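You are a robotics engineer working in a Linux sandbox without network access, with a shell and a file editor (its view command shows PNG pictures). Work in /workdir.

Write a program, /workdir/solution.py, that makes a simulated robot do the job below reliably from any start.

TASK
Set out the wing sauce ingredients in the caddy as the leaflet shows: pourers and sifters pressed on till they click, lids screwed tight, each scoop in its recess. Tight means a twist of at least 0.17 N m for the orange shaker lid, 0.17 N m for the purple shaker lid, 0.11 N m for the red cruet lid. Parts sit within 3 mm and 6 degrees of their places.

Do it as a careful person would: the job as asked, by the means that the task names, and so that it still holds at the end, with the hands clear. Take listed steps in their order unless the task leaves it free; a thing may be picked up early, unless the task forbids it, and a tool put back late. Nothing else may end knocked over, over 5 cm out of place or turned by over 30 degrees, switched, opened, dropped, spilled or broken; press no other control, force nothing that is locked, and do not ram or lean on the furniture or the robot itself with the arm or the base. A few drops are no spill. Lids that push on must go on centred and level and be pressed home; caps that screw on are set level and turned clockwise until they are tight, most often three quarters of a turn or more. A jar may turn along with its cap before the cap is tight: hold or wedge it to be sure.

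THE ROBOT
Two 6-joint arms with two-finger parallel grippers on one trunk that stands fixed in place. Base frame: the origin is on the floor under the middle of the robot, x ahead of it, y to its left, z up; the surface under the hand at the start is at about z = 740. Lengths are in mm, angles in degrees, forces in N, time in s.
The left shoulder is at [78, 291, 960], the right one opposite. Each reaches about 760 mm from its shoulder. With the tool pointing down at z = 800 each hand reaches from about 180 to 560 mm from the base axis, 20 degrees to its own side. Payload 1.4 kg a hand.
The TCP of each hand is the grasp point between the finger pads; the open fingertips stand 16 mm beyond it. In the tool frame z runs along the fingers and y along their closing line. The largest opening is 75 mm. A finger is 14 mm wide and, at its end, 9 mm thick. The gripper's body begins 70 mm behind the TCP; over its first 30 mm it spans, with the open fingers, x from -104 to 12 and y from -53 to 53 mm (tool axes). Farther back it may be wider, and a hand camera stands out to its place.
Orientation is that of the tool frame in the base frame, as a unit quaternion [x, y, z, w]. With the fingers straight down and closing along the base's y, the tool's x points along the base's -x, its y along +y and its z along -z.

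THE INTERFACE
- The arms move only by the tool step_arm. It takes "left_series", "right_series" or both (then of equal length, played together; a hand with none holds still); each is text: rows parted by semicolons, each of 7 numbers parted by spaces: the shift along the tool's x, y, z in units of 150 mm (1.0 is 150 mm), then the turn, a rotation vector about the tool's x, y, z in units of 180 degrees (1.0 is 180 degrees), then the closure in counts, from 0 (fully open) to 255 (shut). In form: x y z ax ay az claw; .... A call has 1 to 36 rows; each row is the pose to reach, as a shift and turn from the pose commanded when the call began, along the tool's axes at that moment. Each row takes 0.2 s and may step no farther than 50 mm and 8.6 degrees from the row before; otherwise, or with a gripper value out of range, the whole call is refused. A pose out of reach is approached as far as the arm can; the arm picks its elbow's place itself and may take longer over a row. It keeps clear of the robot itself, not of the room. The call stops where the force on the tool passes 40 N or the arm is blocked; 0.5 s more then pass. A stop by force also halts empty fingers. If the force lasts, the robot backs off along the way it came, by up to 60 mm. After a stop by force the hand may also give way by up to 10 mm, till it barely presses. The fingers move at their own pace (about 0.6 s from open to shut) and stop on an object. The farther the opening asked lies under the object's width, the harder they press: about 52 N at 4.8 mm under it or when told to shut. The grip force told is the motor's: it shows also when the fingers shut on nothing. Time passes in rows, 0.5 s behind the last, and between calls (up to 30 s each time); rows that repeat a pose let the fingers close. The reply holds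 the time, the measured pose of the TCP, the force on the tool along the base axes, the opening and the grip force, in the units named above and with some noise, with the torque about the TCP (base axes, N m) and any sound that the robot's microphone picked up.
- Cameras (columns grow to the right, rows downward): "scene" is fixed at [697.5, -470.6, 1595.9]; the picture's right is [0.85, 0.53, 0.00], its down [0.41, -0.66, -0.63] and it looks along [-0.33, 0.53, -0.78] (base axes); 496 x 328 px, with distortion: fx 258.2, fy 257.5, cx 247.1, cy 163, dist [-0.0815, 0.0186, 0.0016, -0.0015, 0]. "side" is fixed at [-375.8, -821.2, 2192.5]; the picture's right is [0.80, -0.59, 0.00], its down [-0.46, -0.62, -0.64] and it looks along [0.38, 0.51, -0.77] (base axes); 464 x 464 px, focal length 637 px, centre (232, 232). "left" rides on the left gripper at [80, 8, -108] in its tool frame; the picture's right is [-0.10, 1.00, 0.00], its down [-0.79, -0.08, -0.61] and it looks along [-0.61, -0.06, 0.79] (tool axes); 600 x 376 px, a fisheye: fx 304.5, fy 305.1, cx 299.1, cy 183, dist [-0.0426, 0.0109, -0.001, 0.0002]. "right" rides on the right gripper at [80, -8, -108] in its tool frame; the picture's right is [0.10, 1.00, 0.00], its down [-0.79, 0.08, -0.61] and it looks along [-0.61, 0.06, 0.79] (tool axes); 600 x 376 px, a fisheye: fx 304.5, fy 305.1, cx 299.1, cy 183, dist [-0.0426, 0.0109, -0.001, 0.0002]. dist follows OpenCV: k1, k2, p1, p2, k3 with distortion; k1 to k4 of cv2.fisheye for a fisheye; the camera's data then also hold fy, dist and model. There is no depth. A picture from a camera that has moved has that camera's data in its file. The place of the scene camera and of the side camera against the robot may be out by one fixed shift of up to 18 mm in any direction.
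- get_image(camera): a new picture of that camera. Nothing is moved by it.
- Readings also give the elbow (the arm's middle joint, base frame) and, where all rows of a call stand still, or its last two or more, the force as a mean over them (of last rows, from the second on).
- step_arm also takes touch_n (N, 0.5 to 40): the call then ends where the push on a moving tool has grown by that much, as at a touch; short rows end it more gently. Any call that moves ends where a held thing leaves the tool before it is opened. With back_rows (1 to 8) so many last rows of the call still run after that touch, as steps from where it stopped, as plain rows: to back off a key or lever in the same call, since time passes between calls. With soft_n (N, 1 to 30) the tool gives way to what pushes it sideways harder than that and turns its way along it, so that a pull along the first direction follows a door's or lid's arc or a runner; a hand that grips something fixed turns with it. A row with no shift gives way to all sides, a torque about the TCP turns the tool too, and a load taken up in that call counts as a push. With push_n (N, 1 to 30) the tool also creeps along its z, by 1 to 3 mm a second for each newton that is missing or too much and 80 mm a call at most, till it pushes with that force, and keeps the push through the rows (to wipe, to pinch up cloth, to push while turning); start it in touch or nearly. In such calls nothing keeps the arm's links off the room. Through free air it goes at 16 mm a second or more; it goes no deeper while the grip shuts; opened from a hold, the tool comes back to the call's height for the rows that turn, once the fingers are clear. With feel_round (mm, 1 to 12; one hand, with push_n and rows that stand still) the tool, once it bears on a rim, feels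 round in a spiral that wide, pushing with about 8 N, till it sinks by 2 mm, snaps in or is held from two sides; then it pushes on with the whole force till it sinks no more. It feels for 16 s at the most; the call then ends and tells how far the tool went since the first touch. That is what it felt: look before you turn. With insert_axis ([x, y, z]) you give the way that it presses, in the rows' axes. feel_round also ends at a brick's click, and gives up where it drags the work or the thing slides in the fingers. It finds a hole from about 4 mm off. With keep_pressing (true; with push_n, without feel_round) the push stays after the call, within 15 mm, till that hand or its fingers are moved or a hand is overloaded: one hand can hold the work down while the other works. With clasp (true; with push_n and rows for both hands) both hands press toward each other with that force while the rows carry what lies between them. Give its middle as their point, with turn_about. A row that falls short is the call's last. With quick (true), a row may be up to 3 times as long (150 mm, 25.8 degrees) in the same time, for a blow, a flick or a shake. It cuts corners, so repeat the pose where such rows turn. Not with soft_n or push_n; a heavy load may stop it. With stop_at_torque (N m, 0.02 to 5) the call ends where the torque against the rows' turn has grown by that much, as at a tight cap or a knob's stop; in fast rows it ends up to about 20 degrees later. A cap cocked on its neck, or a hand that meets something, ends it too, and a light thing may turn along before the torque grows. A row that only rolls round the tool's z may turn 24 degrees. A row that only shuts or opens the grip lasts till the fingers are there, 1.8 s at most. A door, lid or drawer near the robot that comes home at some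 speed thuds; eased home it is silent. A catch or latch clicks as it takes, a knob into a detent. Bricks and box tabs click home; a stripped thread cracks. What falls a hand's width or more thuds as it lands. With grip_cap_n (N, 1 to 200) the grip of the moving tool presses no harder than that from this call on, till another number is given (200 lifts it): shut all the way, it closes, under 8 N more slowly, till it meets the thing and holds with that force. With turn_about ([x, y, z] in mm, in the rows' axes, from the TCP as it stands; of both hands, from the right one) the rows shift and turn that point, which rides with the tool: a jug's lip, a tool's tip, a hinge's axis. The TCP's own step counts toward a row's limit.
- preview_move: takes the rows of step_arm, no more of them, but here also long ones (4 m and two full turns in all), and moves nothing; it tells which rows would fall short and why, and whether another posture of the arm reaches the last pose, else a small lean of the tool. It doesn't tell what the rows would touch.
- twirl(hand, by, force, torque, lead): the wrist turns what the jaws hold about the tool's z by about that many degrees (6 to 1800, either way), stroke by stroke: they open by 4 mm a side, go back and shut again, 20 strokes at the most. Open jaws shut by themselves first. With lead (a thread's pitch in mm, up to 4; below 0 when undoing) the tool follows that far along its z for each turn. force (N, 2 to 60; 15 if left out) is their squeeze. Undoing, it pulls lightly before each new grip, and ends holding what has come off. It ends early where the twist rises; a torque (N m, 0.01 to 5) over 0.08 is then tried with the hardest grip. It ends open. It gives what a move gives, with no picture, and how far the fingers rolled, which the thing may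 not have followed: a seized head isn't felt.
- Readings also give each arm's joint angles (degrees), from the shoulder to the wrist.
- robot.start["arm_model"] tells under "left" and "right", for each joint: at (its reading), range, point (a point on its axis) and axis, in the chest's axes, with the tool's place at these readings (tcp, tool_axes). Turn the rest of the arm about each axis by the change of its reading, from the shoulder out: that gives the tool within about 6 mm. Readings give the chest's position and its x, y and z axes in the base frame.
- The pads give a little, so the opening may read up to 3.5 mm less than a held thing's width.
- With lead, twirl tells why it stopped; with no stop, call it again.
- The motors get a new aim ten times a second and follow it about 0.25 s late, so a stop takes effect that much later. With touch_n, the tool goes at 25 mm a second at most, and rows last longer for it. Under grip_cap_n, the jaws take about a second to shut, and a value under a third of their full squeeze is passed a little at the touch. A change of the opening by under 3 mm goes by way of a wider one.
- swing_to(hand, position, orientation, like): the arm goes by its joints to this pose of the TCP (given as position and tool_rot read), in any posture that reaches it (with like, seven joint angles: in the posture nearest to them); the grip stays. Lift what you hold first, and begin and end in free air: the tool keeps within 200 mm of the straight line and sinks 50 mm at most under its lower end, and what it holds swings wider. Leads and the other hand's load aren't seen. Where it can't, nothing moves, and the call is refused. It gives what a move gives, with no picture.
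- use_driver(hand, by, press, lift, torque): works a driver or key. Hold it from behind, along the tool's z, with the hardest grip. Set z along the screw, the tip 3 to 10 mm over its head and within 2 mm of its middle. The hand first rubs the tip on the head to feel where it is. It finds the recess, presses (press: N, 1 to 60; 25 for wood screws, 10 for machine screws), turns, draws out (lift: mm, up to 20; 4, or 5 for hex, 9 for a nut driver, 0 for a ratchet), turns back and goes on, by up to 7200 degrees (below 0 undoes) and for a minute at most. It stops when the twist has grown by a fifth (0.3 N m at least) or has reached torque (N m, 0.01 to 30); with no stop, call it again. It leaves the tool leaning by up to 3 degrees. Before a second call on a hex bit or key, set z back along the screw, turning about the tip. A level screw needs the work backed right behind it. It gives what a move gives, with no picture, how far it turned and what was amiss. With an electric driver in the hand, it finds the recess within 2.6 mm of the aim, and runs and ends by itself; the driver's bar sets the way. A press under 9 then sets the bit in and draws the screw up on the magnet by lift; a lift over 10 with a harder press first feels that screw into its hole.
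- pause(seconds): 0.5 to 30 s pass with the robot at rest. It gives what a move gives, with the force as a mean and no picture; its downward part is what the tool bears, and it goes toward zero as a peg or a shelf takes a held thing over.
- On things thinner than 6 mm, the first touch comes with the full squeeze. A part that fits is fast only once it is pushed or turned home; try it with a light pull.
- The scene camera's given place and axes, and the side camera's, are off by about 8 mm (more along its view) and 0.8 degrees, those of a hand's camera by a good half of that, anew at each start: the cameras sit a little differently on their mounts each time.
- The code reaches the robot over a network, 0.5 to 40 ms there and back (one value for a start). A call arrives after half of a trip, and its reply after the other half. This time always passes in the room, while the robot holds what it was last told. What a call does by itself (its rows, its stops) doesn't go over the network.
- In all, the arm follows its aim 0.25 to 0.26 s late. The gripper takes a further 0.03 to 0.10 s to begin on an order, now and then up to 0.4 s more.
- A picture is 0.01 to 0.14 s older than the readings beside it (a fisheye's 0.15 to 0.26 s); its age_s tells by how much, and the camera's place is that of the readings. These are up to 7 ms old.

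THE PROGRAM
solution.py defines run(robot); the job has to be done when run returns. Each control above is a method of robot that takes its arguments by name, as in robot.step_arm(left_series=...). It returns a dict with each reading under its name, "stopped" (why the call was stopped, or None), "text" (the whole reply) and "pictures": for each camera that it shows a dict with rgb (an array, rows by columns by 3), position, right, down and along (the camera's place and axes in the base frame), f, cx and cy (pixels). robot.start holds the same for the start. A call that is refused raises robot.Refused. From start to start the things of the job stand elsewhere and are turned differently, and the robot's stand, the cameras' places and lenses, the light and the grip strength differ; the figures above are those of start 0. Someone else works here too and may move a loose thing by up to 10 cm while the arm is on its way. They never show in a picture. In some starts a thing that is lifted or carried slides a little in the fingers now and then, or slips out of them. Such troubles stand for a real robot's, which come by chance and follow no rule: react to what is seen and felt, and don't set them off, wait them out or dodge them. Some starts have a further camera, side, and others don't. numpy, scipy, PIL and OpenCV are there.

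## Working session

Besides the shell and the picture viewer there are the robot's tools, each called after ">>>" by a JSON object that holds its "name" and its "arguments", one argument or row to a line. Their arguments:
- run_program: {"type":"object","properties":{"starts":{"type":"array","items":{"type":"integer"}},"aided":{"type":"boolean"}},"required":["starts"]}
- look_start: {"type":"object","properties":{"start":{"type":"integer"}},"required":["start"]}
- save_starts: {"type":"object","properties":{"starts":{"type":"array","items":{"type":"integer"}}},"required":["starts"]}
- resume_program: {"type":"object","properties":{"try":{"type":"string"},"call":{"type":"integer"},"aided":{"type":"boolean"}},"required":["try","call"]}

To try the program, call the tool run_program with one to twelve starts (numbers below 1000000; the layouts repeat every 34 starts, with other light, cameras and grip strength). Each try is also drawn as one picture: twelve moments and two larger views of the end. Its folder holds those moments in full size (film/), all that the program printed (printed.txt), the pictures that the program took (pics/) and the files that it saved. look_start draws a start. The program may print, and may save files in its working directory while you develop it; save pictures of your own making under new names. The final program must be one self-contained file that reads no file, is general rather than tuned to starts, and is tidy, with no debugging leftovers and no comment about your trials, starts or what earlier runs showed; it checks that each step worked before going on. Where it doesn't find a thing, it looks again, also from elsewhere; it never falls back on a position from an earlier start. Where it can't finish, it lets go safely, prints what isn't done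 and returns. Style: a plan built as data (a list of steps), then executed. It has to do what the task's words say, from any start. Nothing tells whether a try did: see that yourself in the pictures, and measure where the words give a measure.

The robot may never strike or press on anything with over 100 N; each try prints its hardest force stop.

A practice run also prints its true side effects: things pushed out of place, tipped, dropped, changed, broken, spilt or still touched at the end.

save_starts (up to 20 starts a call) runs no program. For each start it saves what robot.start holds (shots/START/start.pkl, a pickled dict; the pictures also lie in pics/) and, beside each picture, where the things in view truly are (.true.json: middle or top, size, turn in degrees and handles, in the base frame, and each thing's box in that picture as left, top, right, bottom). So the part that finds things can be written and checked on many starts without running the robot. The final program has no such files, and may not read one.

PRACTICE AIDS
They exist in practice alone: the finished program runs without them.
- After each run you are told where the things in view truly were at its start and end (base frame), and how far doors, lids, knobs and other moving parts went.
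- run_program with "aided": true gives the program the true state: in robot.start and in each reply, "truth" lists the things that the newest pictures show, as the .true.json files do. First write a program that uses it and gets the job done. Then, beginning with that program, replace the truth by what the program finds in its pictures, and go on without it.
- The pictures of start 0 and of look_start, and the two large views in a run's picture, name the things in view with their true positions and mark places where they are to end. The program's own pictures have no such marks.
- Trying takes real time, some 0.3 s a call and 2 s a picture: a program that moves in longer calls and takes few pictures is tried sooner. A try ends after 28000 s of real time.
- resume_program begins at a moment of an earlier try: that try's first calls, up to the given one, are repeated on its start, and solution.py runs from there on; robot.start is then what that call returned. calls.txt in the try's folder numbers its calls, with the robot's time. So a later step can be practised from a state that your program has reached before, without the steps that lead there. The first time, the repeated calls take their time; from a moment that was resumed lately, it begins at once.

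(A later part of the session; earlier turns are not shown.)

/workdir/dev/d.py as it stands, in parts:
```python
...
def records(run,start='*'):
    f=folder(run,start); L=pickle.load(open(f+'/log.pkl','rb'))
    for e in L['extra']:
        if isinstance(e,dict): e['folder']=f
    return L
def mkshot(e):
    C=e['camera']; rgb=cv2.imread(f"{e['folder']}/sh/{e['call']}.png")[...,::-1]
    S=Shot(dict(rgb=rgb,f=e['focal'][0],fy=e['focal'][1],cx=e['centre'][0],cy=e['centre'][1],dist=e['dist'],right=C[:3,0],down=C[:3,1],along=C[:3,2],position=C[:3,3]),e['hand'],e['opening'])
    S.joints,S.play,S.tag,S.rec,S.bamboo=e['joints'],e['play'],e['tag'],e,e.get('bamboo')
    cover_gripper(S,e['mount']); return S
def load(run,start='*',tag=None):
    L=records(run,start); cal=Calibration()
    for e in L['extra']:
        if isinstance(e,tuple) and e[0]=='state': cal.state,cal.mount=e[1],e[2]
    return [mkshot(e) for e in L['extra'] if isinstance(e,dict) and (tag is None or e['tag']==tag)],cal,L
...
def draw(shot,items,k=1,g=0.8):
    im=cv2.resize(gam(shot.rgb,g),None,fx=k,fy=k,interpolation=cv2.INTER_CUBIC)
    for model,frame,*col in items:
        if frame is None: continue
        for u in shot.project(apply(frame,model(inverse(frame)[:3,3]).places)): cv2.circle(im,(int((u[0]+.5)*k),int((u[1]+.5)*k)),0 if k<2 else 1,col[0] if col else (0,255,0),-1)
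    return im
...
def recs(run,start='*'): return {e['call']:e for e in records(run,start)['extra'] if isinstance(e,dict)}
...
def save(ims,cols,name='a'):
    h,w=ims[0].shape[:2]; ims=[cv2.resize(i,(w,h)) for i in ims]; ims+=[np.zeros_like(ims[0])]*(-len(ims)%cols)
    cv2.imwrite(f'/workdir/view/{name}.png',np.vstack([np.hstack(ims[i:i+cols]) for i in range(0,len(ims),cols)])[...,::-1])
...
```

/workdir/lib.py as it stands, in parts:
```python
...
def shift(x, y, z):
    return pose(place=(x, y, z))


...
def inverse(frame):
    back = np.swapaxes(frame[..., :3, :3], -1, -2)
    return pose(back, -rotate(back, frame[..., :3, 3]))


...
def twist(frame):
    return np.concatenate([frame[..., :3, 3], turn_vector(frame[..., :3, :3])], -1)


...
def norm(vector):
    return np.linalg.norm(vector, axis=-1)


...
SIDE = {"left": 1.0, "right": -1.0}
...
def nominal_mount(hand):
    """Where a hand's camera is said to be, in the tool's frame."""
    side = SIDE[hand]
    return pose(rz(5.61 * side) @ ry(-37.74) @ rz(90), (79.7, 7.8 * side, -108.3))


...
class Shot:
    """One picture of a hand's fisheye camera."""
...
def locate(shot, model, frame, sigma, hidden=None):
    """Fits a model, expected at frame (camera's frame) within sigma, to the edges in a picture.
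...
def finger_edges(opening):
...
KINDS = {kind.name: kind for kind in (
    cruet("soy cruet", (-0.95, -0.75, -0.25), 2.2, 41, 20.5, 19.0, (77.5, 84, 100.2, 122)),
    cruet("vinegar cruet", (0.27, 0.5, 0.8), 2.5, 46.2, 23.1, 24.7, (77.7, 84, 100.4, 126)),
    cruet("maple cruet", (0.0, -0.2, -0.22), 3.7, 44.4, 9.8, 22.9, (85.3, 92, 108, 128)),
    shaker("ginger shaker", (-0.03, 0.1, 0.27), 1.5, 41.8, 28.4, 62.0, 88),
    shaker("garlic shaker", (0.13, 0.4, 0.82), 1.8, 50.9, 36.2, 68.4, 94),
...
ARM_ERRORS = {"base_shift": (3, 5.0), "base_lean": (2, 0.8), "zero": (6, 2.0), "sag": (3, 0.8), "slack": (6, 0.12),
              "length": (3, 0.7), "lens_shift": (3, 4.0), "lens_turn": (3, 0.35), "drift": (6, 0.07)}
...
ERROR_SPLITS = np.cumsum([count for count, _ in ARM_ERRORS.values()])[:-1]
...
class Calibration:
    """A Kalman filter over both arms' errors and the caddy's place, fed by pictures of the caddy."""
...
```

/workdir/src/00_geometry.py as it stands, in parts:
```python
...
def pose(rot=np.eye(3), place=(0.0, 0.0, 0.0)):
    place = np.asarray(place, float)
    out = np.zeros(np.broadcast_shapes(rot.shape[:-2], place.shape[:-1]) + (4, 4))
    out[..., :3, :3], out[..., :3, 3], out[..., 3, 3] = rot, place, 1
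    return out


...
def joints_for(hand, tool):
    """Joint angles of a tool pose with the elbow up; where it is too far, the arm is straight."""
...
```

```bash
cd /workdir && cat src/02_shapes.py | sed -n 75,142p; ./py <<'E'
import glob
for f in sorted(glob.glob('/workdir/runs/0[34]*_start*')):
    run=int(f.split('/')[-1][:3]); 
    if run<34 or run in (35,36,39): continue
    try: L=pickle.load(open(f+'/log.pkl','rb'))
    except Exception as e: continue
    st=[e for e in L['extra'] if isinstance(e,tuple) and e[0]=='state']
    if not st: continue
    _,state,mount=st[0]; cal=Calibration(); out=f.split('/')[-1]
    for h in SIDE:
        e=dict(zip(ARM_ERRORS,np.split(state[cal.part[h]],ERROR_SPLITS)))
        tw=twist(inverse(nominal_mount(h))@mount[h]); 
        out+=f' | {h[0]} {tw.round(1)} ls {e["lens_shift"].round(1)}'
    print(out)
E
```

```text
        part = near + np.linspace(0.02, 0.98, 10)[:, None] * (far - near)
        return (far > near) & (self.distance(eye + part[..., None] * way).min(0) < margin)


def disc(diameter, low, high, **more):
    return Block(diameter, diameter, diameter / 2, low, high, **more)


def square(side, corner, low, high, **more):
    return Block(side, side, corner, low, high, **more)


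# The caddy's frame: origin under its middle, x along the row of wells, y toward the wells.
DECK_Z, RIM_Z, STEP_Y, WELL_Y, LABEL_Y, BOWL_Y, FOOT_Y = 18.0, 33.8, 40.0, 74.2, 31.3, -1.8, -95.8
COLUMNS = (-125.9, -63.9, -2.9, 63.1, 129.1)
CADDY_BLOCKS = (Block(324, 220, 0, 0, DECK_Z), Block(324, 70, 0, 0, RIM_Z, y=75))
WELLS = tuple(square(side, corner, 0, RIM_Z, x=x, y=WELL_Y) for x, side, corner in
              zip(COLUMNS, (43.6, 48.7, 43.9, 52.7, 46.8), (21.8, 24.35, 7, 7, 7)))
LABELS = tuple(Block(56.6, 13.8, 0, 0, DECK_Z, x=x, y=LABEL_Y) for x in COLUMNS)
LABEL_STEPS = ((-1, -0.3, 0.5), (-1, -0.2, 0), (-0.5, -1, -0.5), (-1, -0.9, 0.3), (-0.5, -1, -0.5))
RECESSES = tuple(disc(size, 0, DECK_Z, x=x, y=y) for x, bowl in zip(COLUMNS[1:], (33.4, 24.5, 29.2, 40.8))
                 for size, y in ((bowl, BOWL_Y), (12.0, FOOT_Y)))
DARKER = (-1, -1, -0.6)


def caddy_edges(eye):
    parts = [label.rim(28, step) for label, step in zip(LABELS, LABEL_STEPS)]
    parts += [well.rim(28, DARKER) for well in WELLS]
    parts += [recess.rim(18 if recess.width > 20 else 10, DARKER) for recess in RECESSES]
    deck = CADDY_BLOCKS[0].rim(90, weight=0.5)
    parts += [deck[deck.places[:, 1] < STEP_Y], CADDY_BLOCKS[1].rim(70, weight=0.5)]
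    edges = Edges.join(parts)
    return edges[(edges.places[:, 2] > DECK_Z) | ~CADDY_BLOCKS[1].crosses(eye, edges.places, 0.7)]


# A finger's outline in the tool's frame, y counted outward from its pad.
FINGER_FRONT = np.array([[6.5, 2.3, 15.45], [7.05, 6.45, -10.7], [7.5, 23.15, -52.45]])
FINGER_BACK = np.array([[-7.0, 0, 15.5], [-17.7, 0, 3.3], [-52.9, 1.7, -40.0]])
FINGER_ROOT = np.array([[9, 0, -62], [9, 25, -62], [-70, 0, -62], [-70, 25, -62], [-20, 23, -48]])


def on_finger(points, side, opening):
    return (points + [-0.5, opening / 2, -3.4]) * [1, side, 1]


def finger_edges(opening):
    parts = []
    for side in (-1, 1):
        front, back = on_finger(FINGER_FRONT, side, opening), on_finger(FINGER_BACK, side, opening)
        for line, count, inward in ((front[:2], 12, -side), (front[1:], 14, -side), (back[:2], 5, side),
                                    (back[1:], 17, side)):
            places = line[0] + np.linspace(0.1, 0.8 if inward == side else 0.9, count)[:, None] * (line[1] - line[0])
            parts.append(Edges.of(places, unit(line[1] - line[0]), (0, inward, 0), (-1, -1, -1)))
        tip = on_finger(np.array([[7.0, 0.7, 15.7]]), side, opening)
        parts.append(Edges.of(tip, (0, 1, 0), (0, 0, -1), (-1, -1, -1), 4.0))
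    return Edges.join(parts)


def gripper_hulls(opening):
    """Corner points of the convex pieces of the gripper that its camera sees."""
    front, back = FINGER_FRONT, FINGER_BACK
    pieces = [np.vstack([front[:2], back[:2], [[7, 0, 16], [7, 0, -11], [-29, 0, -11]]]),
              np.vstack([front[1:], back[2:], FINGER_ROOT, [[7, 0, -11], [-29, 0, -11]]])]
    hulls = [on_finger(piece, side, opening) for piece in pieces for side in (-1, 1)]
    bar = np.array([[x, y, z] for x in (9, -20) for y in (-40, 25) for z in (-60, -70)])
    body = np.array([[x, y, z] for x in (12, -60) for y in (-54, 54) for z in (-70, -95)])
    return hulls + [on_finger(bar, -1, opening), body]

034_start38 | l [ 3.4 -0.1  6.6  0.2  0.2  0.2] ls [3.2 3.3 0.9] | r [ 3.4 -1.5  0.9  0.3  0.3  0.1] ls [ 4.2 -1.8 -1. ]
034_start39 | l [-2.9  0.7  3.6  0.1  0.2  0. ] ls [-2.3  0.3  1.5] | r [ 2.5  5.6  1.9  0.2  0.1 -0.1] ls [2.4 3.9 0.5]
034_start40 | l [ 2.7 -1.2 13.   0.   0.4 -0. ] ls [0.2 0.3 0.1] | r [ 2.8 -2.4 -2.2 -0.   0.4  0.5] ls [ 3.3 -3.7 -2.2]
034_start42 | l [-2.8  0.1 -4.6  0.3 -0.2 -0.1] ls [-3.1 -2.3 -4.6] | r [ 0.4  1.6 -3.  -0.1  0.1 -0. ] ls [ 0.6 -0.3 -3.3]
034_start44 | l [ 0.6 -1.  -0.7  0.3  0.3  0.5] ls [ 0.8 -0.9 -3.2] | r [ 0.3  0.1 -7.2  0.2  0.  -0. ] ls [ 0.3 -0.7 -8.8]
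034_start46 | l [ 0.3  3.1 -4.3  0.3 -0.1 -0.3] ls [ 1.1  2.3 -6.1] | r [-0.4 -0.5 -7.7  0.5  0.   0.1] ls [-0.1 -2.3 -7.7]
034_start47 | l [-0.1  1.3 11.8  0.5 -0.  -0.1] ls [1.4 4.2 5.2] | r [ 0.9 -1.3 -1.   0.   0.2 -0.2] ls [ 1.4 -2.7 -2.4]
034_start48 | l [ 1.5 -3.4 -5.  -0.1 -0.1 -0.4] ls [ 3.3 -2.8 -5.7] | r [ 5.4 -3.8  3.1  0.2  0.3  0.1] ls [ 5.4 -2.4 -0.1]
034_start49 | l [-0.8  6.6  0.8  0.1  0.1 -0.1] ls [ 0.3  0.3 -1.4] | r [ 1.4  0.3  2.8  0.1  0.3 -0.1] ls [ 1.7 -0.   1.1]
034_start50 | l [ 0.8  0.9 -2.9 -0.1  0.1  0. ] ls [ 1.   0.3 -4.7] | r [  1.1   2.6 -10.7   0.2   0.3  -0. ] ls [  2.2   0.2 -12. ]
037_start51 | l [-0.3  1.1 -2.8  0.4 -0.2 -0.4] ls [ 0.1  0.4 -3.1] | r [-0.2  2.7 -5.1  0.3  0.2  0. ] ls [-0.8 -0.9 -3.3]
037_start52 | l [  3.2   0.7 -10.    0.2   0.2  -0.3] ls [ 3.3 -0.6 -9.8] | r [3.  2.5 1.  0.4 0.2 0.5] ls [ 2.4  2.2 -1. ]
037_start54 | l [ 1.9  0.7 -7.8  0.2 -0.  -0.2] ls [ 2.4 -1.1 -7.6] | r [-3.7 -0.   0.   0.1  0.   0. ] ls [-2.7 -1.3 -0.8]
037_start55 | l [-0.2  4.1 -5.2  0.5  0.2 -0. ] ls [ 0.1  2.7 -5.6] | r [2.5 0.3 2.7 0.  0.1 0.1] ls [ 2.9 -0.6  0.9]
037_start56 | l [ -1.5  -1.2 -10.   -0.1   0.   -0.1] ls [ -1.   -2.2 -12.6] | r [ 3.  -1.7  1.9  0.1 -0.2  0. ] ls [ 3.2 -2.4  0.1]
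037_start57 | l [ 2.3 -1.2 -0.5  0.  -0.  -0.5] ls [ 2.5 -2.  -1.1] | r [-4.1 -1.2 -0.8 -0.1 -0.1 -0.2] ls [-3.4 -1.7 -2.8]
037_start62 | l [ 4.   2.5  1.7  0.5 -0.1  0. ] ls [ 1.2 -0.2  0.9] | r [ 0.9  2.2  7.2  0.   0.1 -0.7] ls [2.1 1.6 5.5]
037_start63 | l [-2.2 -1.4 -1.2 -0.1  0.2  0.1] ls [-1.  -1.3 -1.5] | r [-2.4  4.3 -3.6  0.2  0.1  0.1] ls [-2.1  2.2 -4. ]
037_start66 | l [-0.3 -0.1 11.7 -0.1  0.1 -0.2] ls [0.7 1.  7.8] | r [ 0.2 -6.3  0.8  0.3 -0.1 -0.1] ls [ 0.5 -5.2 -2. ]
037_start67 | l [-6.   2.9  8.4  0.2  0.2  0.3] ls [-5.4  2.   5.9] | r [-4.1 -2.8  7.8  0.5 -0.1 -0.4] ls [-2.3 -2.7  4.9]
037_start78 | l [ 4.8 -2.1 -6.7  0.2  0.4  0.5] ls [ 3.8 -2.1 -6.1] | r [ 1.8 -2.   4.1  0.3 -0.1 -0.1] ls [ 0.5 -1.4  0.4]
037_start79 | l [-2.8 -3.1  4.7 -0.2  0.  -0.4] ls [-1.4 -1.9  1.5] | r [-2.3  1.4 -2.6  0.   0.3  0.3] ls [-1.6 -0.8 -2.6]
038_start100 | l [-0.5 -3.3 -2.6  0.2 -0.   0.2] ls [-0.7 -4.4 -3.1] | r [-1.9 -0.1  1.5  0.4  0.  -0.2] ls [-1.3 -0.2 -0.4]
038_start113 | l [-1.8 -1.8  0.4  0.2  0.2  0.2] ls [-1.  -1.   0.1] | r [ 4.5  1.2 -5.1  0.1  0.2 -0.2] ls [ 5.3 -0.4 -5.6]
038_start58 | l [0.3 0.6 8.6 0.1 0.1 0.2] ls [-0.7  3.2  4.2] | r [ 7.1  2.9  0.6 -0.3  0.1 -0.2] ls [ 3.  -0.5  1.2]
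038_start59 | l [-0.2  2.8  5.7  0.1 -0.1 -0.1] ls [ 0.1  3.3 -1.7] | r [-2.8 -0.9 -0.1  0.3 -0.  -0.1] ls [-2.4 -2.  -2.1]
038_start61 | l [-0.5 -0.6 11.3  0.3  0.3  0.4] ls [0.5 1.2 5.8] | r [ 2.4  0.1 -7.3  0.1  0.2  0.3] ls [ 2.2 -1.2 -7.3]
038_start64 | l [-3.5 -0.4 -2.2 -0.   0.2  0.1] ls [-0.3 -2.  -0.6] | r [ 2.3  0.9 -7.9  0.1  0.1 -0.1] ls [ 3.   0.8 -8.5]
038_start65 | l [ 0.8 -1.   0.9  0.3  0.1  0.1] ls [-0.6 -1.5 -0.5] | r [ 4.1 -0.8 -5.7  0.3  0.  -0.5] ls [ 4.9 -1.4 -7.2]
038_start73 | l [4.5 1.6 2.6 0.3 0.  0.1] ls [4.5 1.4 0.9] | r [ 2.1 -2.8  7.2  0.1  0.   0.1] ls [ 2.1 -0.6  2.1]
038_start74 | l [ 0.5  1.9  3.7  0.4  0.1 -0.3] ls [-0.9  1.7 -0.3] | r [ 1.  -1.7 -1.2  0.5 -0.1 -0. ] ls [ 1.5 -2.6 -1.7]
038_start81 | l [ 0.5 -3.2  1.7  0.4  0.1  0. ] ls [ 1.1 -2.3 -1. ] | r [-2.5  1.5 -0.9  0.1  0.1  0.1] ls [-1.6 -0.4 -1.8]
038_start86 | l [-3.7 -0.2  6.   0.1  0.1  0.2] ls [-1.9 -1.5  1. ] | r [ 3.   2.4  5.1  0.1  0.1 -0.2] ls [3. 2. 3.]
038_start88 | l [3.6 2.  7.6 0.2 0.1 0.2] ls [3.6 2.  5.4] | r [ 0.3  1.1 -4.8  0.1 -0.2 -0.2] ls [ 0.8 -0.1 -5.2]
040_start1002 | l [1.7 3.  0.3 0.  0.1 0.6] ls [ 1.3  2.2 -1.2] | r [ 2.   4.3 -6.3 -0.3  0.2  0.4] ls [ 2.4  2.5 -6.1]
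040_start1009 | l [  3.6  -1.6 -10.    0.4   0.2   0.1] ls [  2.8  -5.  -13.1] | r [ 1.4 -3.2 -1.   0.3  0.2 -0.1] ls [ 1.8 -4.  -2.4]
040_start200 | l [ 2.6 -0.1  8.3 -0.1  0.4  0.5] ls [0.7 0.7 3.3] | r [-1.   0.8 -2.4  0.3  0.2  0.3] ls [-0.3  1.8 -4.9]
040_start201 | l [-1.7  0.4 -7.9 -0.1  0.  -0. ] ls [-2.5 -0.1 -5.4] | r [-5.3  0.2  1.1  0.5 -0.2  0. ] ls [-5.2 -0.5 -0.3]
040_start204 | l [2.3 4.  8.7 0.3 0.4 0.3] ls [0.1 2.2 2.4] | r [-1.9  5.9  6.3  0.2 -0.2 -0.1] ls [-1.4  4.1  3.9]
040_start205 | l [ 4.4 -0.7  4.   0.2  0.2  0.1] ls [ 4.1 -1.2  1.5] | r [-0.8  0.8  0.2  0.4  0.1 -0.2] ls [ 0.1 -0.5 -1.6]
040_start206 | l [ 5.8  5.3 -5.5  0.   0.2 -0.2] ls [ 1.1  2.5 -1.5] | r [-0.7  3.5  6.6 -0.1 -0.1 -0. ] ls [-0.1  3.4  3.8]
040_start207 | l [-1.1  2.7 -9.9  0.5 -0.1  0.2] ls [-0.9  0.2 -8.6] | r [-3.4 -1.4  7.4  0.2  0.1 -0.1] ls [-3.1  0.9  4.1]
040_start208 | l [ 3.7  1.  -0.4  0.  -0.1 -0.1] ls [ 2.5  3.  -3.2] | r [ 5.9  1.  -3.9 -0.1  0.1 -0.1] ls [ 6.6 -0.2 -4.6]
040_start211 | l [-0.6 -5.7  2.1  0.3  0.2  0.3] ls [-0.1 -3.5 -1.9] | r [1.9 1.3 2.9 0.3 0.3 0. ] ls [ 1.9  1.7 -0.6]
040_start214 | l [ 5.4  1.9 -0.6  0.3 -0.1 -0.2] ls [ 5.   0.5 -3.1] | r [-3.2  1.2  7.3  0.3  0.   0. ] ls [-3.9  0.8  3.5]
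040_start216 | l [ 0.8 -1.4 -7.3 -0.1  0.3 -0. ] ls [ 1.6 -2.  -8.2] | r [-3.8  3.1  3.9  0.   0.2  0.3] ls [-3.2  3.1  1. ]
```

```bash
cd /workdir && ./py <<'E'
R=recs(40,1009); E=[e for c,e in sorted(R.items()) if e['hand']=='left'][:7]
ims=[]
for e in E:
    S=mkshot(e); S.clear=S.lit.astype(np.uint8); nom=nominal_mount('left'); out=[]
    for z in (0,-8,-16):
        f=locate(S,lambda eye: finger_edges(S.opening),inverse(nom@shift(0,0,z)),np.array([5,4,5,.3,.3,.3]))
        out.append(f"{f.support:.2f} {f.seen:.2f} {twist(inverse(nom)@inverse(f.frame)).round(1)}")
        if e is E[1] and z in(0,-16): ims.append(draw(S,[(lambda eye: finger_edges(S.opening),f.frame)],2))
    print(e['call'],S.opening,*out,sep=' | ')
save(ims,1)
E
```

```text
35 | 75.0 | 0.90 1.00 [  3.5  -1.5 -10.1   0.4   0.2   0.1] | 0.90 1.00 [  3.5  -1.5 -10.2   0.4   0.2   0.1] | 0.90 1.00 [  3.5  -1.5 -10.2   0.4   0.2   0.1]
38 | 75.0 | 0.93 1.00 [  3.8  -1.6 -10.1   0.4   0.1   0.1] | 0.93 1.00 [  3.8  -1.6 -10.1   0.3   0.1   0.1] | 0.93 1.00 [  3.8  -1.6 -10.1   0.4   0.1   0.1]
41 | 75.0 | 0.75 1.00 [  3.4  -1.9 -10.3   0.3   0.2   0.2] | 0.75 1.00 [  3.4  -1.8 -10.3   0.3   0.2   0.2] | 0.75 1.00 [  3.3  -1.8 -10.4   0.3   0.2   0.2]
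44 | 75.0 | 0.95 1.00 [ 3.4 -1.8 -9.9  0.3  0.2  0.1] | 0.95 1.00 [  3.4  -1.8 -10.    0.3   0.2   0.1] | 0.95 1.00 [  3.4  -1.8 -10.    0.3   0.3   0.1]
47 | 75.0 | 0.94 1.00 [ 3.9 -1.5 -9.9  0.4  0.1  0.2] | 0.94 1.00 [ 3.9 -1.5 -9.9  0.4  0.1  0.2] | 0.94 1.00 [  3.9  -1.5 -10.    0.4   0.1   0.2]
50 | 75.0 | 0.92 1.00 [  3.8  -1.6 -10.1   0.4   0.1   0.2] | 0.92 1.00 [  3.8  -1.6 -10.2   0.4   0.1   0.2] | 0.92 1.00 [  3.8  -1.5 -10.2   0.4   0.1   0.2]
53 | 75.0 | 0.96 1.00 [  3.5  -1.5 -10.    0.5   0.2   0.1] | 0.96 1.00 [  3.5  -1.5 -10.1   0.5   0.2   0.1] | 0.96 1.00 [  3.5  -1.4 -10.1   0.5   0.2   0.1]
```

View /workdir/view/a.png

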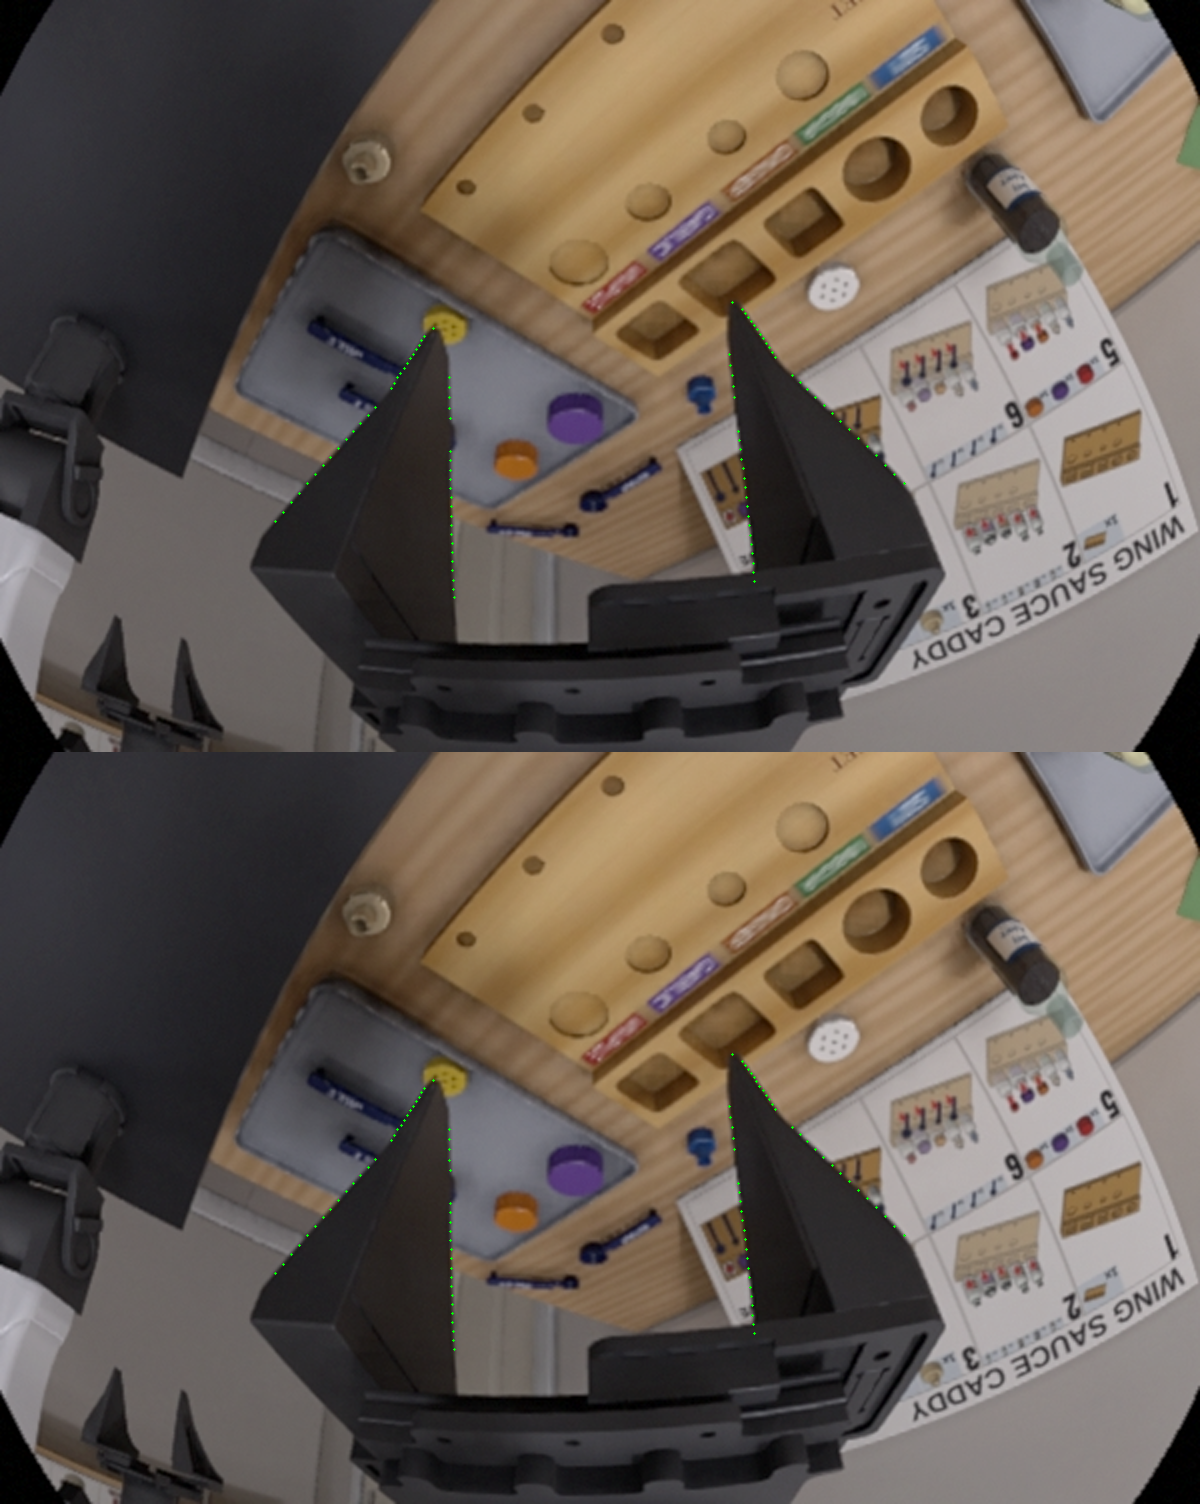

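```bash
cd /workdir && cat runs/039_start1009/printed.txt | head -30; ./py <<'E'
R=recs(40,1009)
for h in SIDE:
    E=[e for c,e in sorted(R.items()) if e['hand']==h and any(f[0]=='caddy' for f in e['fits'])]
    print(h,len(E),E[0]['focal'],E[0]['centre'],E[0]['dist'])
    tot=[]
    for e in E[:10]:
        f=[f for f in e['fits'] if f[0]=='caddy'][0]; row=[]
        for k in (0.96,0.98,0.99,1,1.01,1.02,1.04):
            S=mkshot(e); S.focal=S.focal*k
            fit=locate(S,caddy_edges,f[1],np.array([8,8,8,2,2,2.])); fit=locate(S,caddy_edges,fit.frame,np.array([4,4,4,1,1,1.])); row.append(fit.support)
        tot.append(row); print(e['call'],np.round(row,2),'%.2f'%f[3],'dist %.0f'%norm(f[1][:3,3]))
    print(np.mean(tot,0).round(3))
E
grep -E "^[0-9]+ +caddy" runs/040_start1009/dev.txt | head -40
```

```text
garlic shaker: the grip missed
beige pourer: a finger stands on something
beige pourer: a finger stands on something
beige pourer: a finger stands on something
beige pourer: a finger stands on something
beige pourer: it is not where it was
beige pourer: no hand can bring it there
purple shaker lid: it is not where it was
half teaspoon scoop: it does not sit right
beige pourer: a finger stands on something
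The caddy is set out.
left 39 [304.5 305.1] [299.1 183. ] [-0.04  0.01 -0.    0.  ]
41 [0.81 0.83 0.83 0.83 0.82 0.81 0.79] 0.82 dist 439
44 [0.86 0.87 0.88 0.88 0.87 0.86 0.84] 0.98 dist 370
47 [0.79 0.83 0.83 0.83 0.83 0.81 0.78] 0.88 dist 403
50 [0.8  0.81 0.81 0.81 0.81 0.81 0.79] 0.99 dist 472
120 [0.92 0.93 0.94 0.93 0.93 0.92 0.87] 0.11 dist 469
159 [0.77 0.82 0.83 0.82 0.81 0.8  0.76] 0.55 dist 269
162 [0.79 0.84 0.85 0.84 0.83 0.81 0.77] 0.56 dist 249
178 [0.78 0.83 0.84 0.84 0.82 0.8  0.77] 0.58 dist 250
181 [0.88 0.88 0.88 0.88 0.87 0.87 0.85] 0.37 dist 402
214 [0.83 0.84 0.84 0.84 0.83 0.82 0.81] 0.29 dist 481
[0.82 0.85 0.85 0.85 0.84 0.83 0.8 ]
right 4 [304.5 305.1] [299.1 183. ] [-0.04  0.01 -0.    0.  ]
10 [0.73 0.74 0.74 0.74 0.74 0.73 0.71] 1.00 dist 468
13 [0.77 0.79 0.79 0.79 0.79 0.78 0.76] 0.78 dist 403
16 [0.8  0.82 0.82 0.82 0.81 0.8  0.77] 0.65 dist 425
19 [0.85 0.87 0.87 0.87 0.87 0.86 0.85] 0.81 dist 335
[0.79 0.81 0.81 0.81 0.8  0.8  0.77]
120    caddy sup 0.93 seen 0.11 surprise 2.1 d [ 1.8 -3.9  0.1 -0.2 -0.1 -0.1]
143    caddy --
159    caddy sup 0.90 seen 0.55 surprise 0.9 d [-0.6  0.2 -0.9 -0.1  0.1  0.1]
162    caddy sup 0.91 seen 0.56 surprise 1.5 d [ 0.5 -1.  -0.1 -0.1  0.  -0. ]
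178    caddy sup 0.90 seen 0.58 surprise 0.8 d [ 0.1 -0.2 -0.1 -0.   0.  -0. ]
181    caddy sup 0.88 seen 0.37 surprise 1.8 d [ 1.4 -0.5  1.3 -0.  -0.2 -0. ]
214    caddy sup 0.82 seen 0.29 surprise 1.3 d [-0.7  1.1 -0.1 -0.   0.   0.1]
236    caddy --
250    caddy sup 0.86 seen 0.30 surprise 2.1 d [-1.5  1.1 -0.9 -0.   0.1  0.1]
253    caddy sup 0.84 seen 0.27 surprise 1.9 d [ 0.8 -0.4  0.6  0.  -0.1 -0. ]
276    caddy sup 0.83 seen 0.35 surprise 0.7 d [-0.  -0.  -0.1  0.  -0.  -0. ]
279    caddy sup 0.83 seen 0.31 surprise 0.9 d [ 0.5 -0.2  0.  -0.  -0.   0. ]
301    caddy --
314    caddy sup 0.82 seen 0.74 surprise 0.9 d [-0.1  0.3 -0.   0.   0.   0.1]
317    caddy sup 0.84 seen 0.71 surprise 1.9 d [ 0.6 -0.7  0.1 -0.  -0.  -0.1]
332    caddy sup 0.82 seen 0.75 surprise 0.8 d [ 0.1 -0.1 -0.  -0.   0.  -0. ]
335    caddy sup 0.82 seen 0.60 surprise 0.6 d [-0.4 -0.1 -0.2 -0.1  0.   0.1]
350    caddy sup 0.86 seen 0.54 surprise 0.7 d [ 0.3 -0.   0.2  0.  -0.  -0. ]
353    caddy sup 0.86 seen 0.55 surprise 0.5 d [-0.2  0.1 -0.1  0.   0.  -0. ]
369    caddy sup 0.84 seen 0.58 surprise 0.6 d [-0.2 -0.1 -0.  -0.   0.   0. ]
372    caddy --
386    caddy --
389    caddy --
389    caddy --
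405    caddy --
405    caddy --
408    caddy sup 0.77 seen 0.50 surprise 1.7 d [-0.5  1.3  0.4 -0.   0.   0. ]
423    caddy sup 0.80 seen 0.31 surprise 1.3 d [ 0.2 -0.9 -0.4 -0.   0.1 -0.1]
439    caddy sup 0.76 seen 0.53 surprise 1.2 d [-0.1  0.8  0.6  0.1 -0.1  0.1]
455    caddy sup 0.81 seen 0.13 surprise 1.2 d [ 0.1 -0.8 -0.5 -0.1  0.1 -0.1]
477    caddy sup 0.79 seen 0.69 surprise 0.8 d [ 0.4 -0.1 -0.1 -0.  -0.  -0. ]
477    caddy sup 0.83 seen 0.74 surprise 1.2 d [ 0.9 -0.5 -0.  -0.  -0.1 -0. ]
477    caddy sup 0.80 seen 0.79 surprise 0.7 d [ 0.2 -0.2  0.1 -0.  -0.   0. ]
486    caddy sup 0.88 seen 0.40 surprise 0.8 d [ 0.   0.3  0.1  0.  -0.   0. ]
486    caddy sup 0.78 seen 0.79 surprise 0.7 d [-0.1  0.3  0.2  0.1  0.  -0. ]
486    caddy sup 0.80 seen 0.75 surprise 3.1 d [-1.1  0.9  0.1  0.1  0.1  0.1]
495    caddy sup 0.82 seen 0.70 surprise 0.6 d [ 0.3 -0.1 -0.1 -0.  -0.  -0. ]
495    caddy sup 0.74 seen 0.81 surprise 1.2 d [ 0.7 -0.6 -0.2 -0.1 -0.1 -0. ]
495    caddy sup 0.84 seen 0.70 surprise 0.7 d [ 1.3 -0.1  0.4  0.  -0.1 -0.1]
501    caddy sup 0.78 seen 0.68 surprise 1.9 d [-1.3  1.  -0.   0.1  0.1  0.1]
```

```bash
cd /workdir && ./py <<'E'
R=recs(40,1009); ims=[]
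for c in (340,346,353):
    e=R[c]; S=mkshot(e); f=[x for x in e['fits'] if x[0]=='vinegar cruet'][-1]; K=KINDS['vinegar cruet']
    im=draw(S,[(K.edges,f[1]),(lambda eye: finger_edges(S.opening),inverse(e['mount']),(255,0,0))],3)
    ims.append(im[250:1050,500:1400])
    # free fit with depth open
    fit=locate(S,K.edges,f[1],np.array([5,5,8,.3,.3,.01])); print(c,twist(inverse(f[1])@fit.frame).round(1),fit.support,np.sqrt(np.diag(np.linalg.inv(fit.information[:3,:3]))), 'in tool',(e['mount']@f[1])[:3,3].round(1),f[6]['centre'])
save(ims,2)
E
```

```text
340 [ 0.3 -0.2  0.1 -0.1 -0.3  0. ] 0.7797217223643158 [0.29 0.09 0.38] in tool [ 24.6   0.2 116.1] [387.0, 308.0, 807.0]
346 [-3.6  0.4  5.9  0.   0.2 -0. ] 0.8077937415182591 [0.29 0.1  0.39] in tool [ 26.4  -1.1 120. ] [386.0, 308.0, 807.0]
353 [-3.1  0.4  5.7  0.   0.2 -0. ] 0.8534927839038513 [0.27 0.09 0.37] in tool [ 27.3  -1.  119.7] [423.0, 92.0, 846.0]
```

View /workdir/view/a.png

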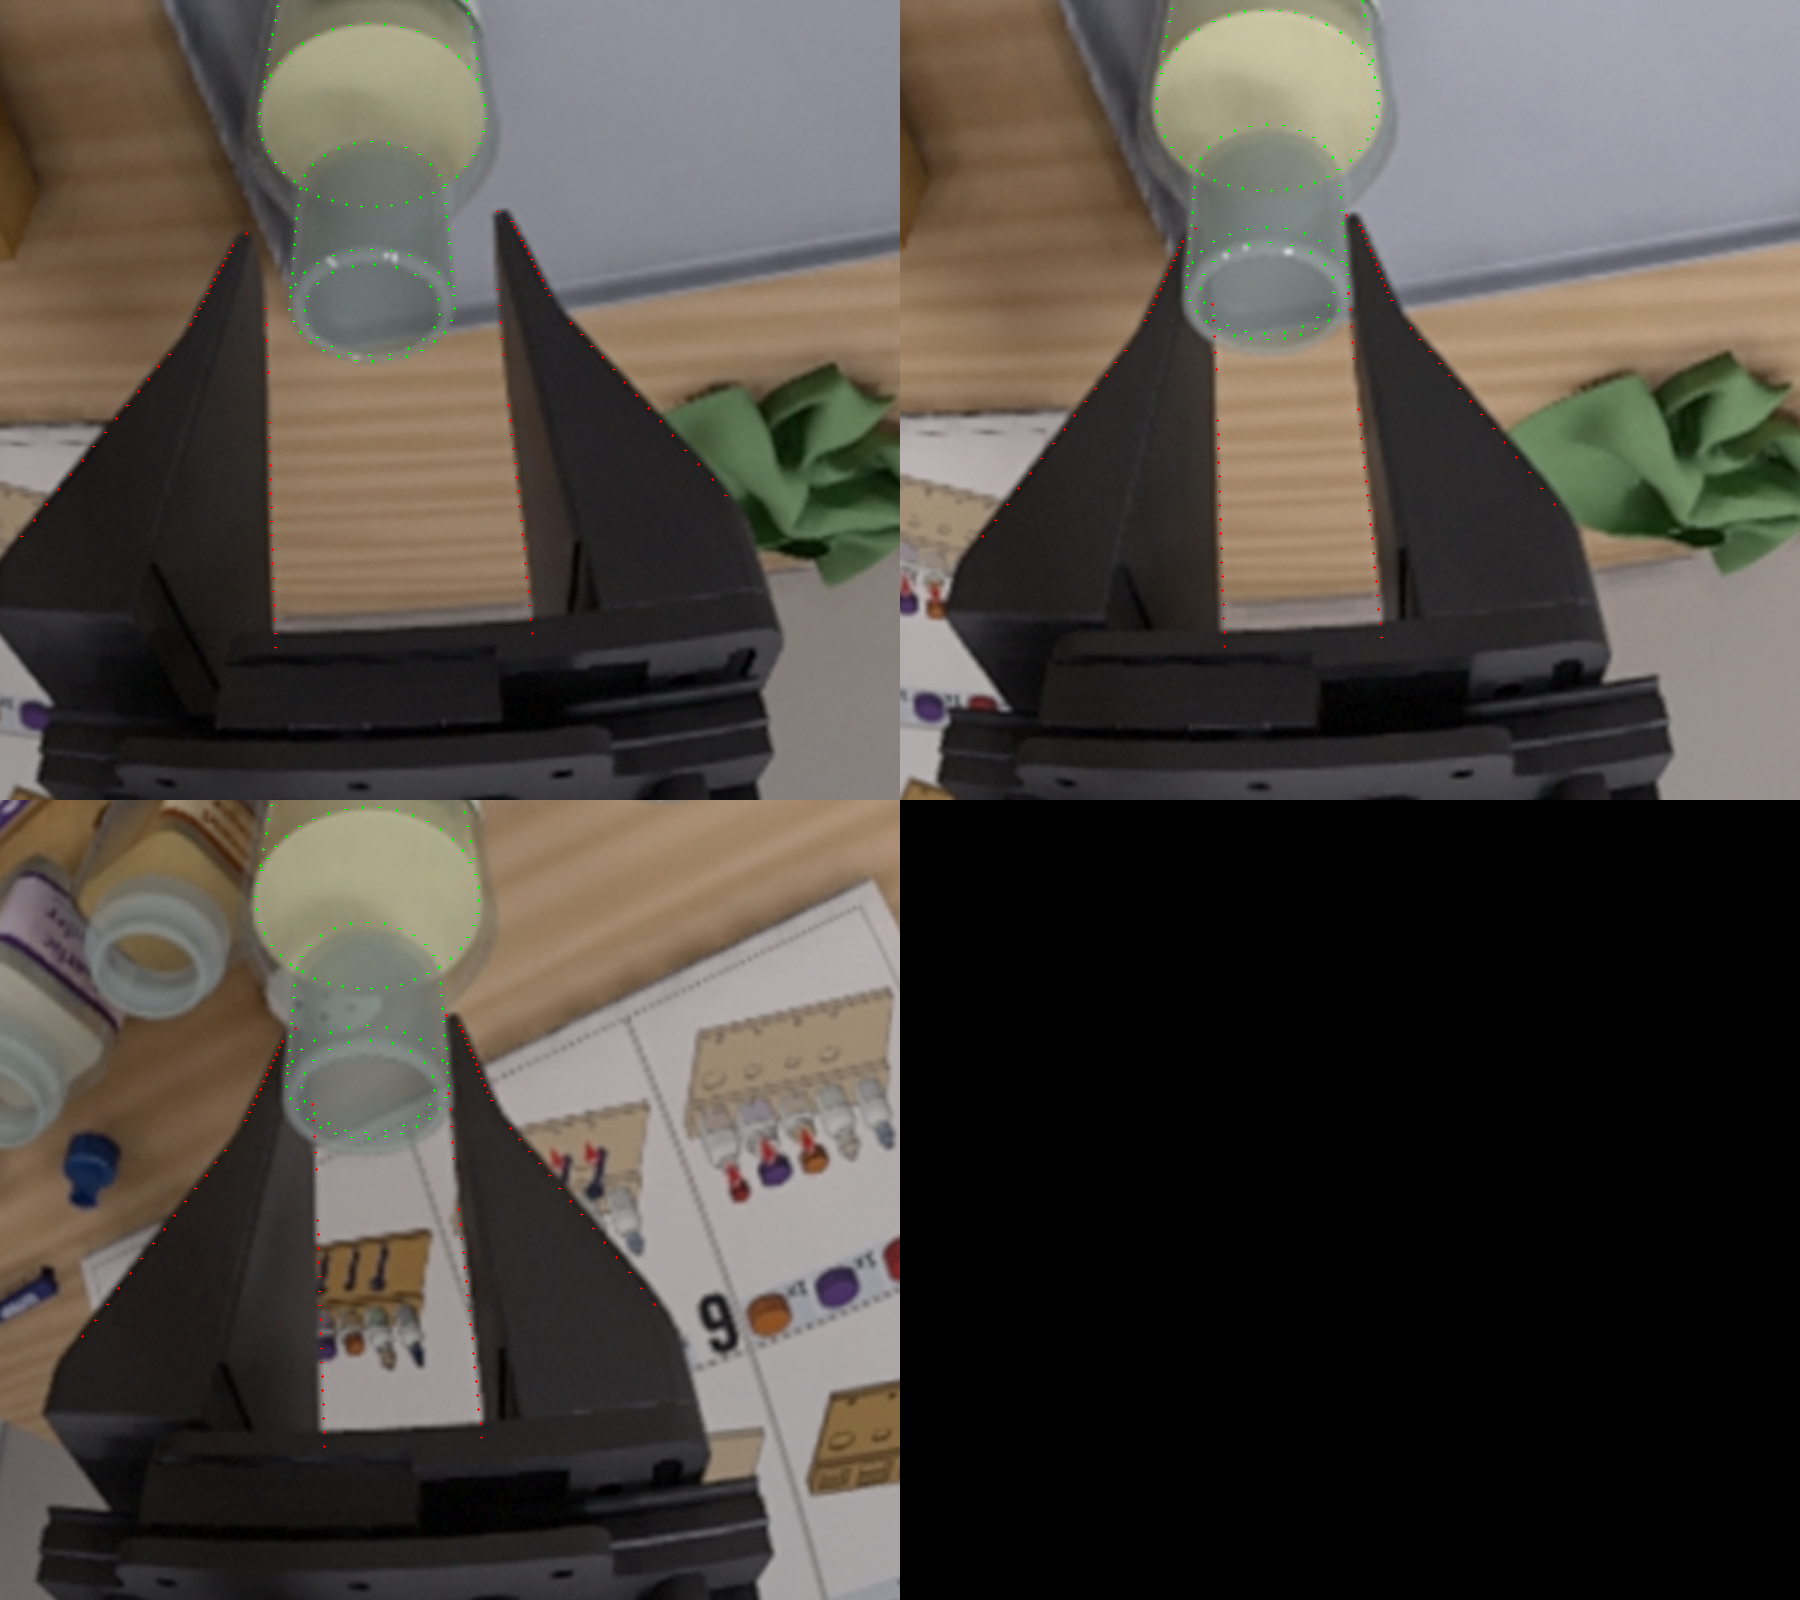

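```bash
cd /workdir && grep -n "def nominal_mount" -A12 src/00_geometry.py; ./py <<'E'
import json
for s in list(range(34)):
    try: st=pickle.load(open(f'/workdir/shots/{s}/start.pkl','rb'))
    except Exception as e: print(s,e); continue
    out=''
    for h in SIDE:
        p=st['pictures'][h]; T=pose(Rotation.from_quat(st[h+'_tool_rot']).as_matrix(),st[h+'_position']); C=Shot(p,h).camera
        out+=f" | {twist(inverse(nominal_mount(h))@inverse(T)@C).round(1)} f {p['f']}"
    print(s,out)
L=records(40,1009); R=recs(40,1009)
for c in (340,346,408,22,10):
    if c not in R: continue
    e=R[c]; h=e['hand']; r=L['log'][c-2][2]; print(c,L['log'][c-2][0],L['log'][c-1][0],(joints_for(h,pose(Rotation.from_quat(r[h+'_tool_rot']).as_matrix(),r[h+'_position']))-e['joints']).round(2))
E
```

```text
199:def nominal_mount(hand):
200-    """Where a hand's camera is said to be, in the tool's frame."""
201-    side = SIDE[hand]
202-    return pose(rz(5.61 * side) @ ry(-37.74) @ rz(90), (79.7, 7.8 * side, -108.3))
203-
0  | [ 0.8 -0.4 -0.5  0.1 -0.   0. ] f 304.5 | [ 0.7 -0.5 -0.5  0.1  0.   0.1] f 304.5
1  | [-0.6  0.1  0.2 -0.  -0.  -0.1] f 304.5 | [-0.6  0.3  0.3 -0.  -0.1  0.1] f 304.5
2  | [ 0.4  0.2  0.3 -0.   0.   0. ] f 304.5 | [ 0.5  0.4  0.3  0.  -0.1 -0. ] f 304.5
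3  | [ 0.   0.6  0.3 -0.   0.  -0. ] f 304.5 | [ 0.3  0.4 -0.1 -0.  -0.1 -0. ] f 304.5
4  | [-0.3  0.8  0.4  0.1  0.1 -0.1] f 304.5 | [ 0.4  0.5  0.3 -0.   0.  -0. ] f 304.5
5  | [ 0.6  0.4 -0.2  0.1 -0.1  0. ] f 304.5 | [ 0.6  0.2  0.3  0.1 -0.1  0. ] f 304.5
6  | [-1.1 -0.2 -0.4 -0.   0.1  0. ] f 304.5 | [-0.9 -0.5 -0.5 -0.   0.  -0. ] f 304.5
7  | [ 0.5 -0.   0.2 -0.   0.1  0.1] f 304.5 | [ 0.8 -0.2  0.1 -0.1 -0.   0.1] f 304.5
8  | [ 0.3 -0.1 -0.7  0.1 -0.   0. ] f 304.5 | [ 0.  -0.4 -0.5  0.1  0.1  0. ] f 304.5
9  | [-0.2  0.6 -0.1 -0.   0.   0. ] f 304.5 | [ 0.2  0.2  0.4 -0.   0.   0. ] f 304.5
10  | [-0.8 -0.   0.2  0.1  0.   0.1] f 304.5 | [-0.7  0.2  0.1  0.1 -0.   0.1] f 304.5
11  | [-0.4 -0.1 -0.7  0.1 -0.   0.1] f 304.5 | [-1.  -0.4 -0.4  0.  -0.   0. ] f 304.5
12  | [-0.1 -0.5 -0.9  0.1  0.   0.1] f 304.5 | [-0.2 -0.5 -1.1  0.1  0.1  0.1] f 304.5
13  | [-0.3 -1.8 -0.4  0.   0.   0.1] f 304.5 | [-0.6 -0.6 -0.5  0.  -0.   0.1] f 304.5
14  | [0.4 0.7 0.4 0.1 0.  0. ] f 304.5 | [ 0.7  0.5  0.4  0.  -0.1  0. ] f 304.5
15  | [ 0.9 -0.2 -0.   0.1  0.  -0. ] f 304.5 | [ 0.8 -0.2 -0.   0.1 -0.  -0. ] f 304.5
16  | [ 0.5  0.4 -0.1  0.1  0.1  0.1] f 304.5 | [1.  0.4 0.1 0.  0.  0. ] f 304.5
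17  | [ 0.1 -0.9 -0.8 -0.   0.2 -0. ] f 304.5 | [-0.1 -0.7 -0.8 -0.1  0.   0.1] f 304.5
18  | [ 0.2 -0.3 -0.5  0.1 -0.  -0. ] f 304.5 | [-0.1 -0.9 -0.7 -0.  -0.1 -0.1] f 304.5
19  | [ 0.3  0.5  0.4 -0.1  0.   0. ] f 304.5 | [ 0.3  0.6  0.6 -0.   0.  -0. ] f 304.5
20  | [ 0.6  0.2  0.2  0.1  0.1 -0.1] f 304.5 | [ 0.7 -0.2 -0.2 -0.   0.1 -0. ] f 304.5
21  | [-0.1  1.   0.5  0.   0.1  0.1] f 304.5 | [-0.   0.5  0.4 -0.1  0.1  0.1] f 304.5
22  | [ 0.6 -0.5 -0.3 -0.   0.  -0. ] f 304.5 | [ 0.3 -0.3 -0.5  0.1 -0.1  0. ] f 304.5
23  | [-0.5 -0.  -0.  -0.   0.   0.1] f 304.5 | [-0.7  0.1  0.3 -0.   0.1  0. ] f 304.5
24  | [-0.1  0.4  0.3 -0.   0.   0. ] f 304.5 | [ 0.2  0.6  0.3 -0.1 -0.1 -0. ] f 304.5
25  | [ 0.1  0.1  0.4  0.   0.1 -0. ] f 304.5 | [ 0.5  0.3  0.2  0.1 -0.   0. ] f 304.5
26  | [0.5 0.4 0.1 0.  0.1 0.1] f 304.5 | [1.  0.1 5.9 0.  0.1 0.1] f 304.5
27  | [ 1.   0.6  0.1 -0.  -0.1  0. ] f 304.5 | [ 0.7  0.3  0.2  0.  -0.   0. ] f 304.5
28  | [ 0.5  0.6  0.1 -0.1  0.   0. ] f 304.5 | [ 0.6  0.7  0.2 -0.  -0.  -0. ] f 304.5
29  | [-0.5 -0.2 -0.5  0.1 -0.1  0. ] f 304.5 | [-0.9 -0.5 -0.4  0.1 -0.1  0. ] f 304.5
30  | [ 0.4 -0.2 -0.2 -0.   0.1 -0.1] f 304.5 | [ 0.4 -0.6 -0.4  0.   0.1  0. ] f 304.5
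31  | [-0.3 -0.6 -0.6  0.   0.1 -0.1] f 304.5 | [-0.4 -0.7 -0.7 -0.1 -0.   0. ] f 304.5
32  | [ 0.9  0.   0.  -0.1  0.   0. ] f 304.5 | [ 0.8 -0.1 -0.1 -0.1 -0.  -0.1] f 304.5
33  | [-1.   0.5  0.2 -0.1  0.1  0. ] f 304.5 | [-0.9  0.5  0.2 -0.1  0.1  0. ] f 304.5
340 pause get_image [-0.13 -1.65  1.    0.69  0.03 -0.12]
346 pause get_image [-0.15 -1.58  1.08  0.59 -0.16 -0.25]
408 pause get_image [ 0.31 -1.18  0.72  0.45 -0.08  0.21]
22 pause get_image [ 0.03 -0.18  0.35 -0.15  0.05  0.06]
10 pause get_image [ 0.18 -0.07  0.03  0.11  0.01  0.28]
```

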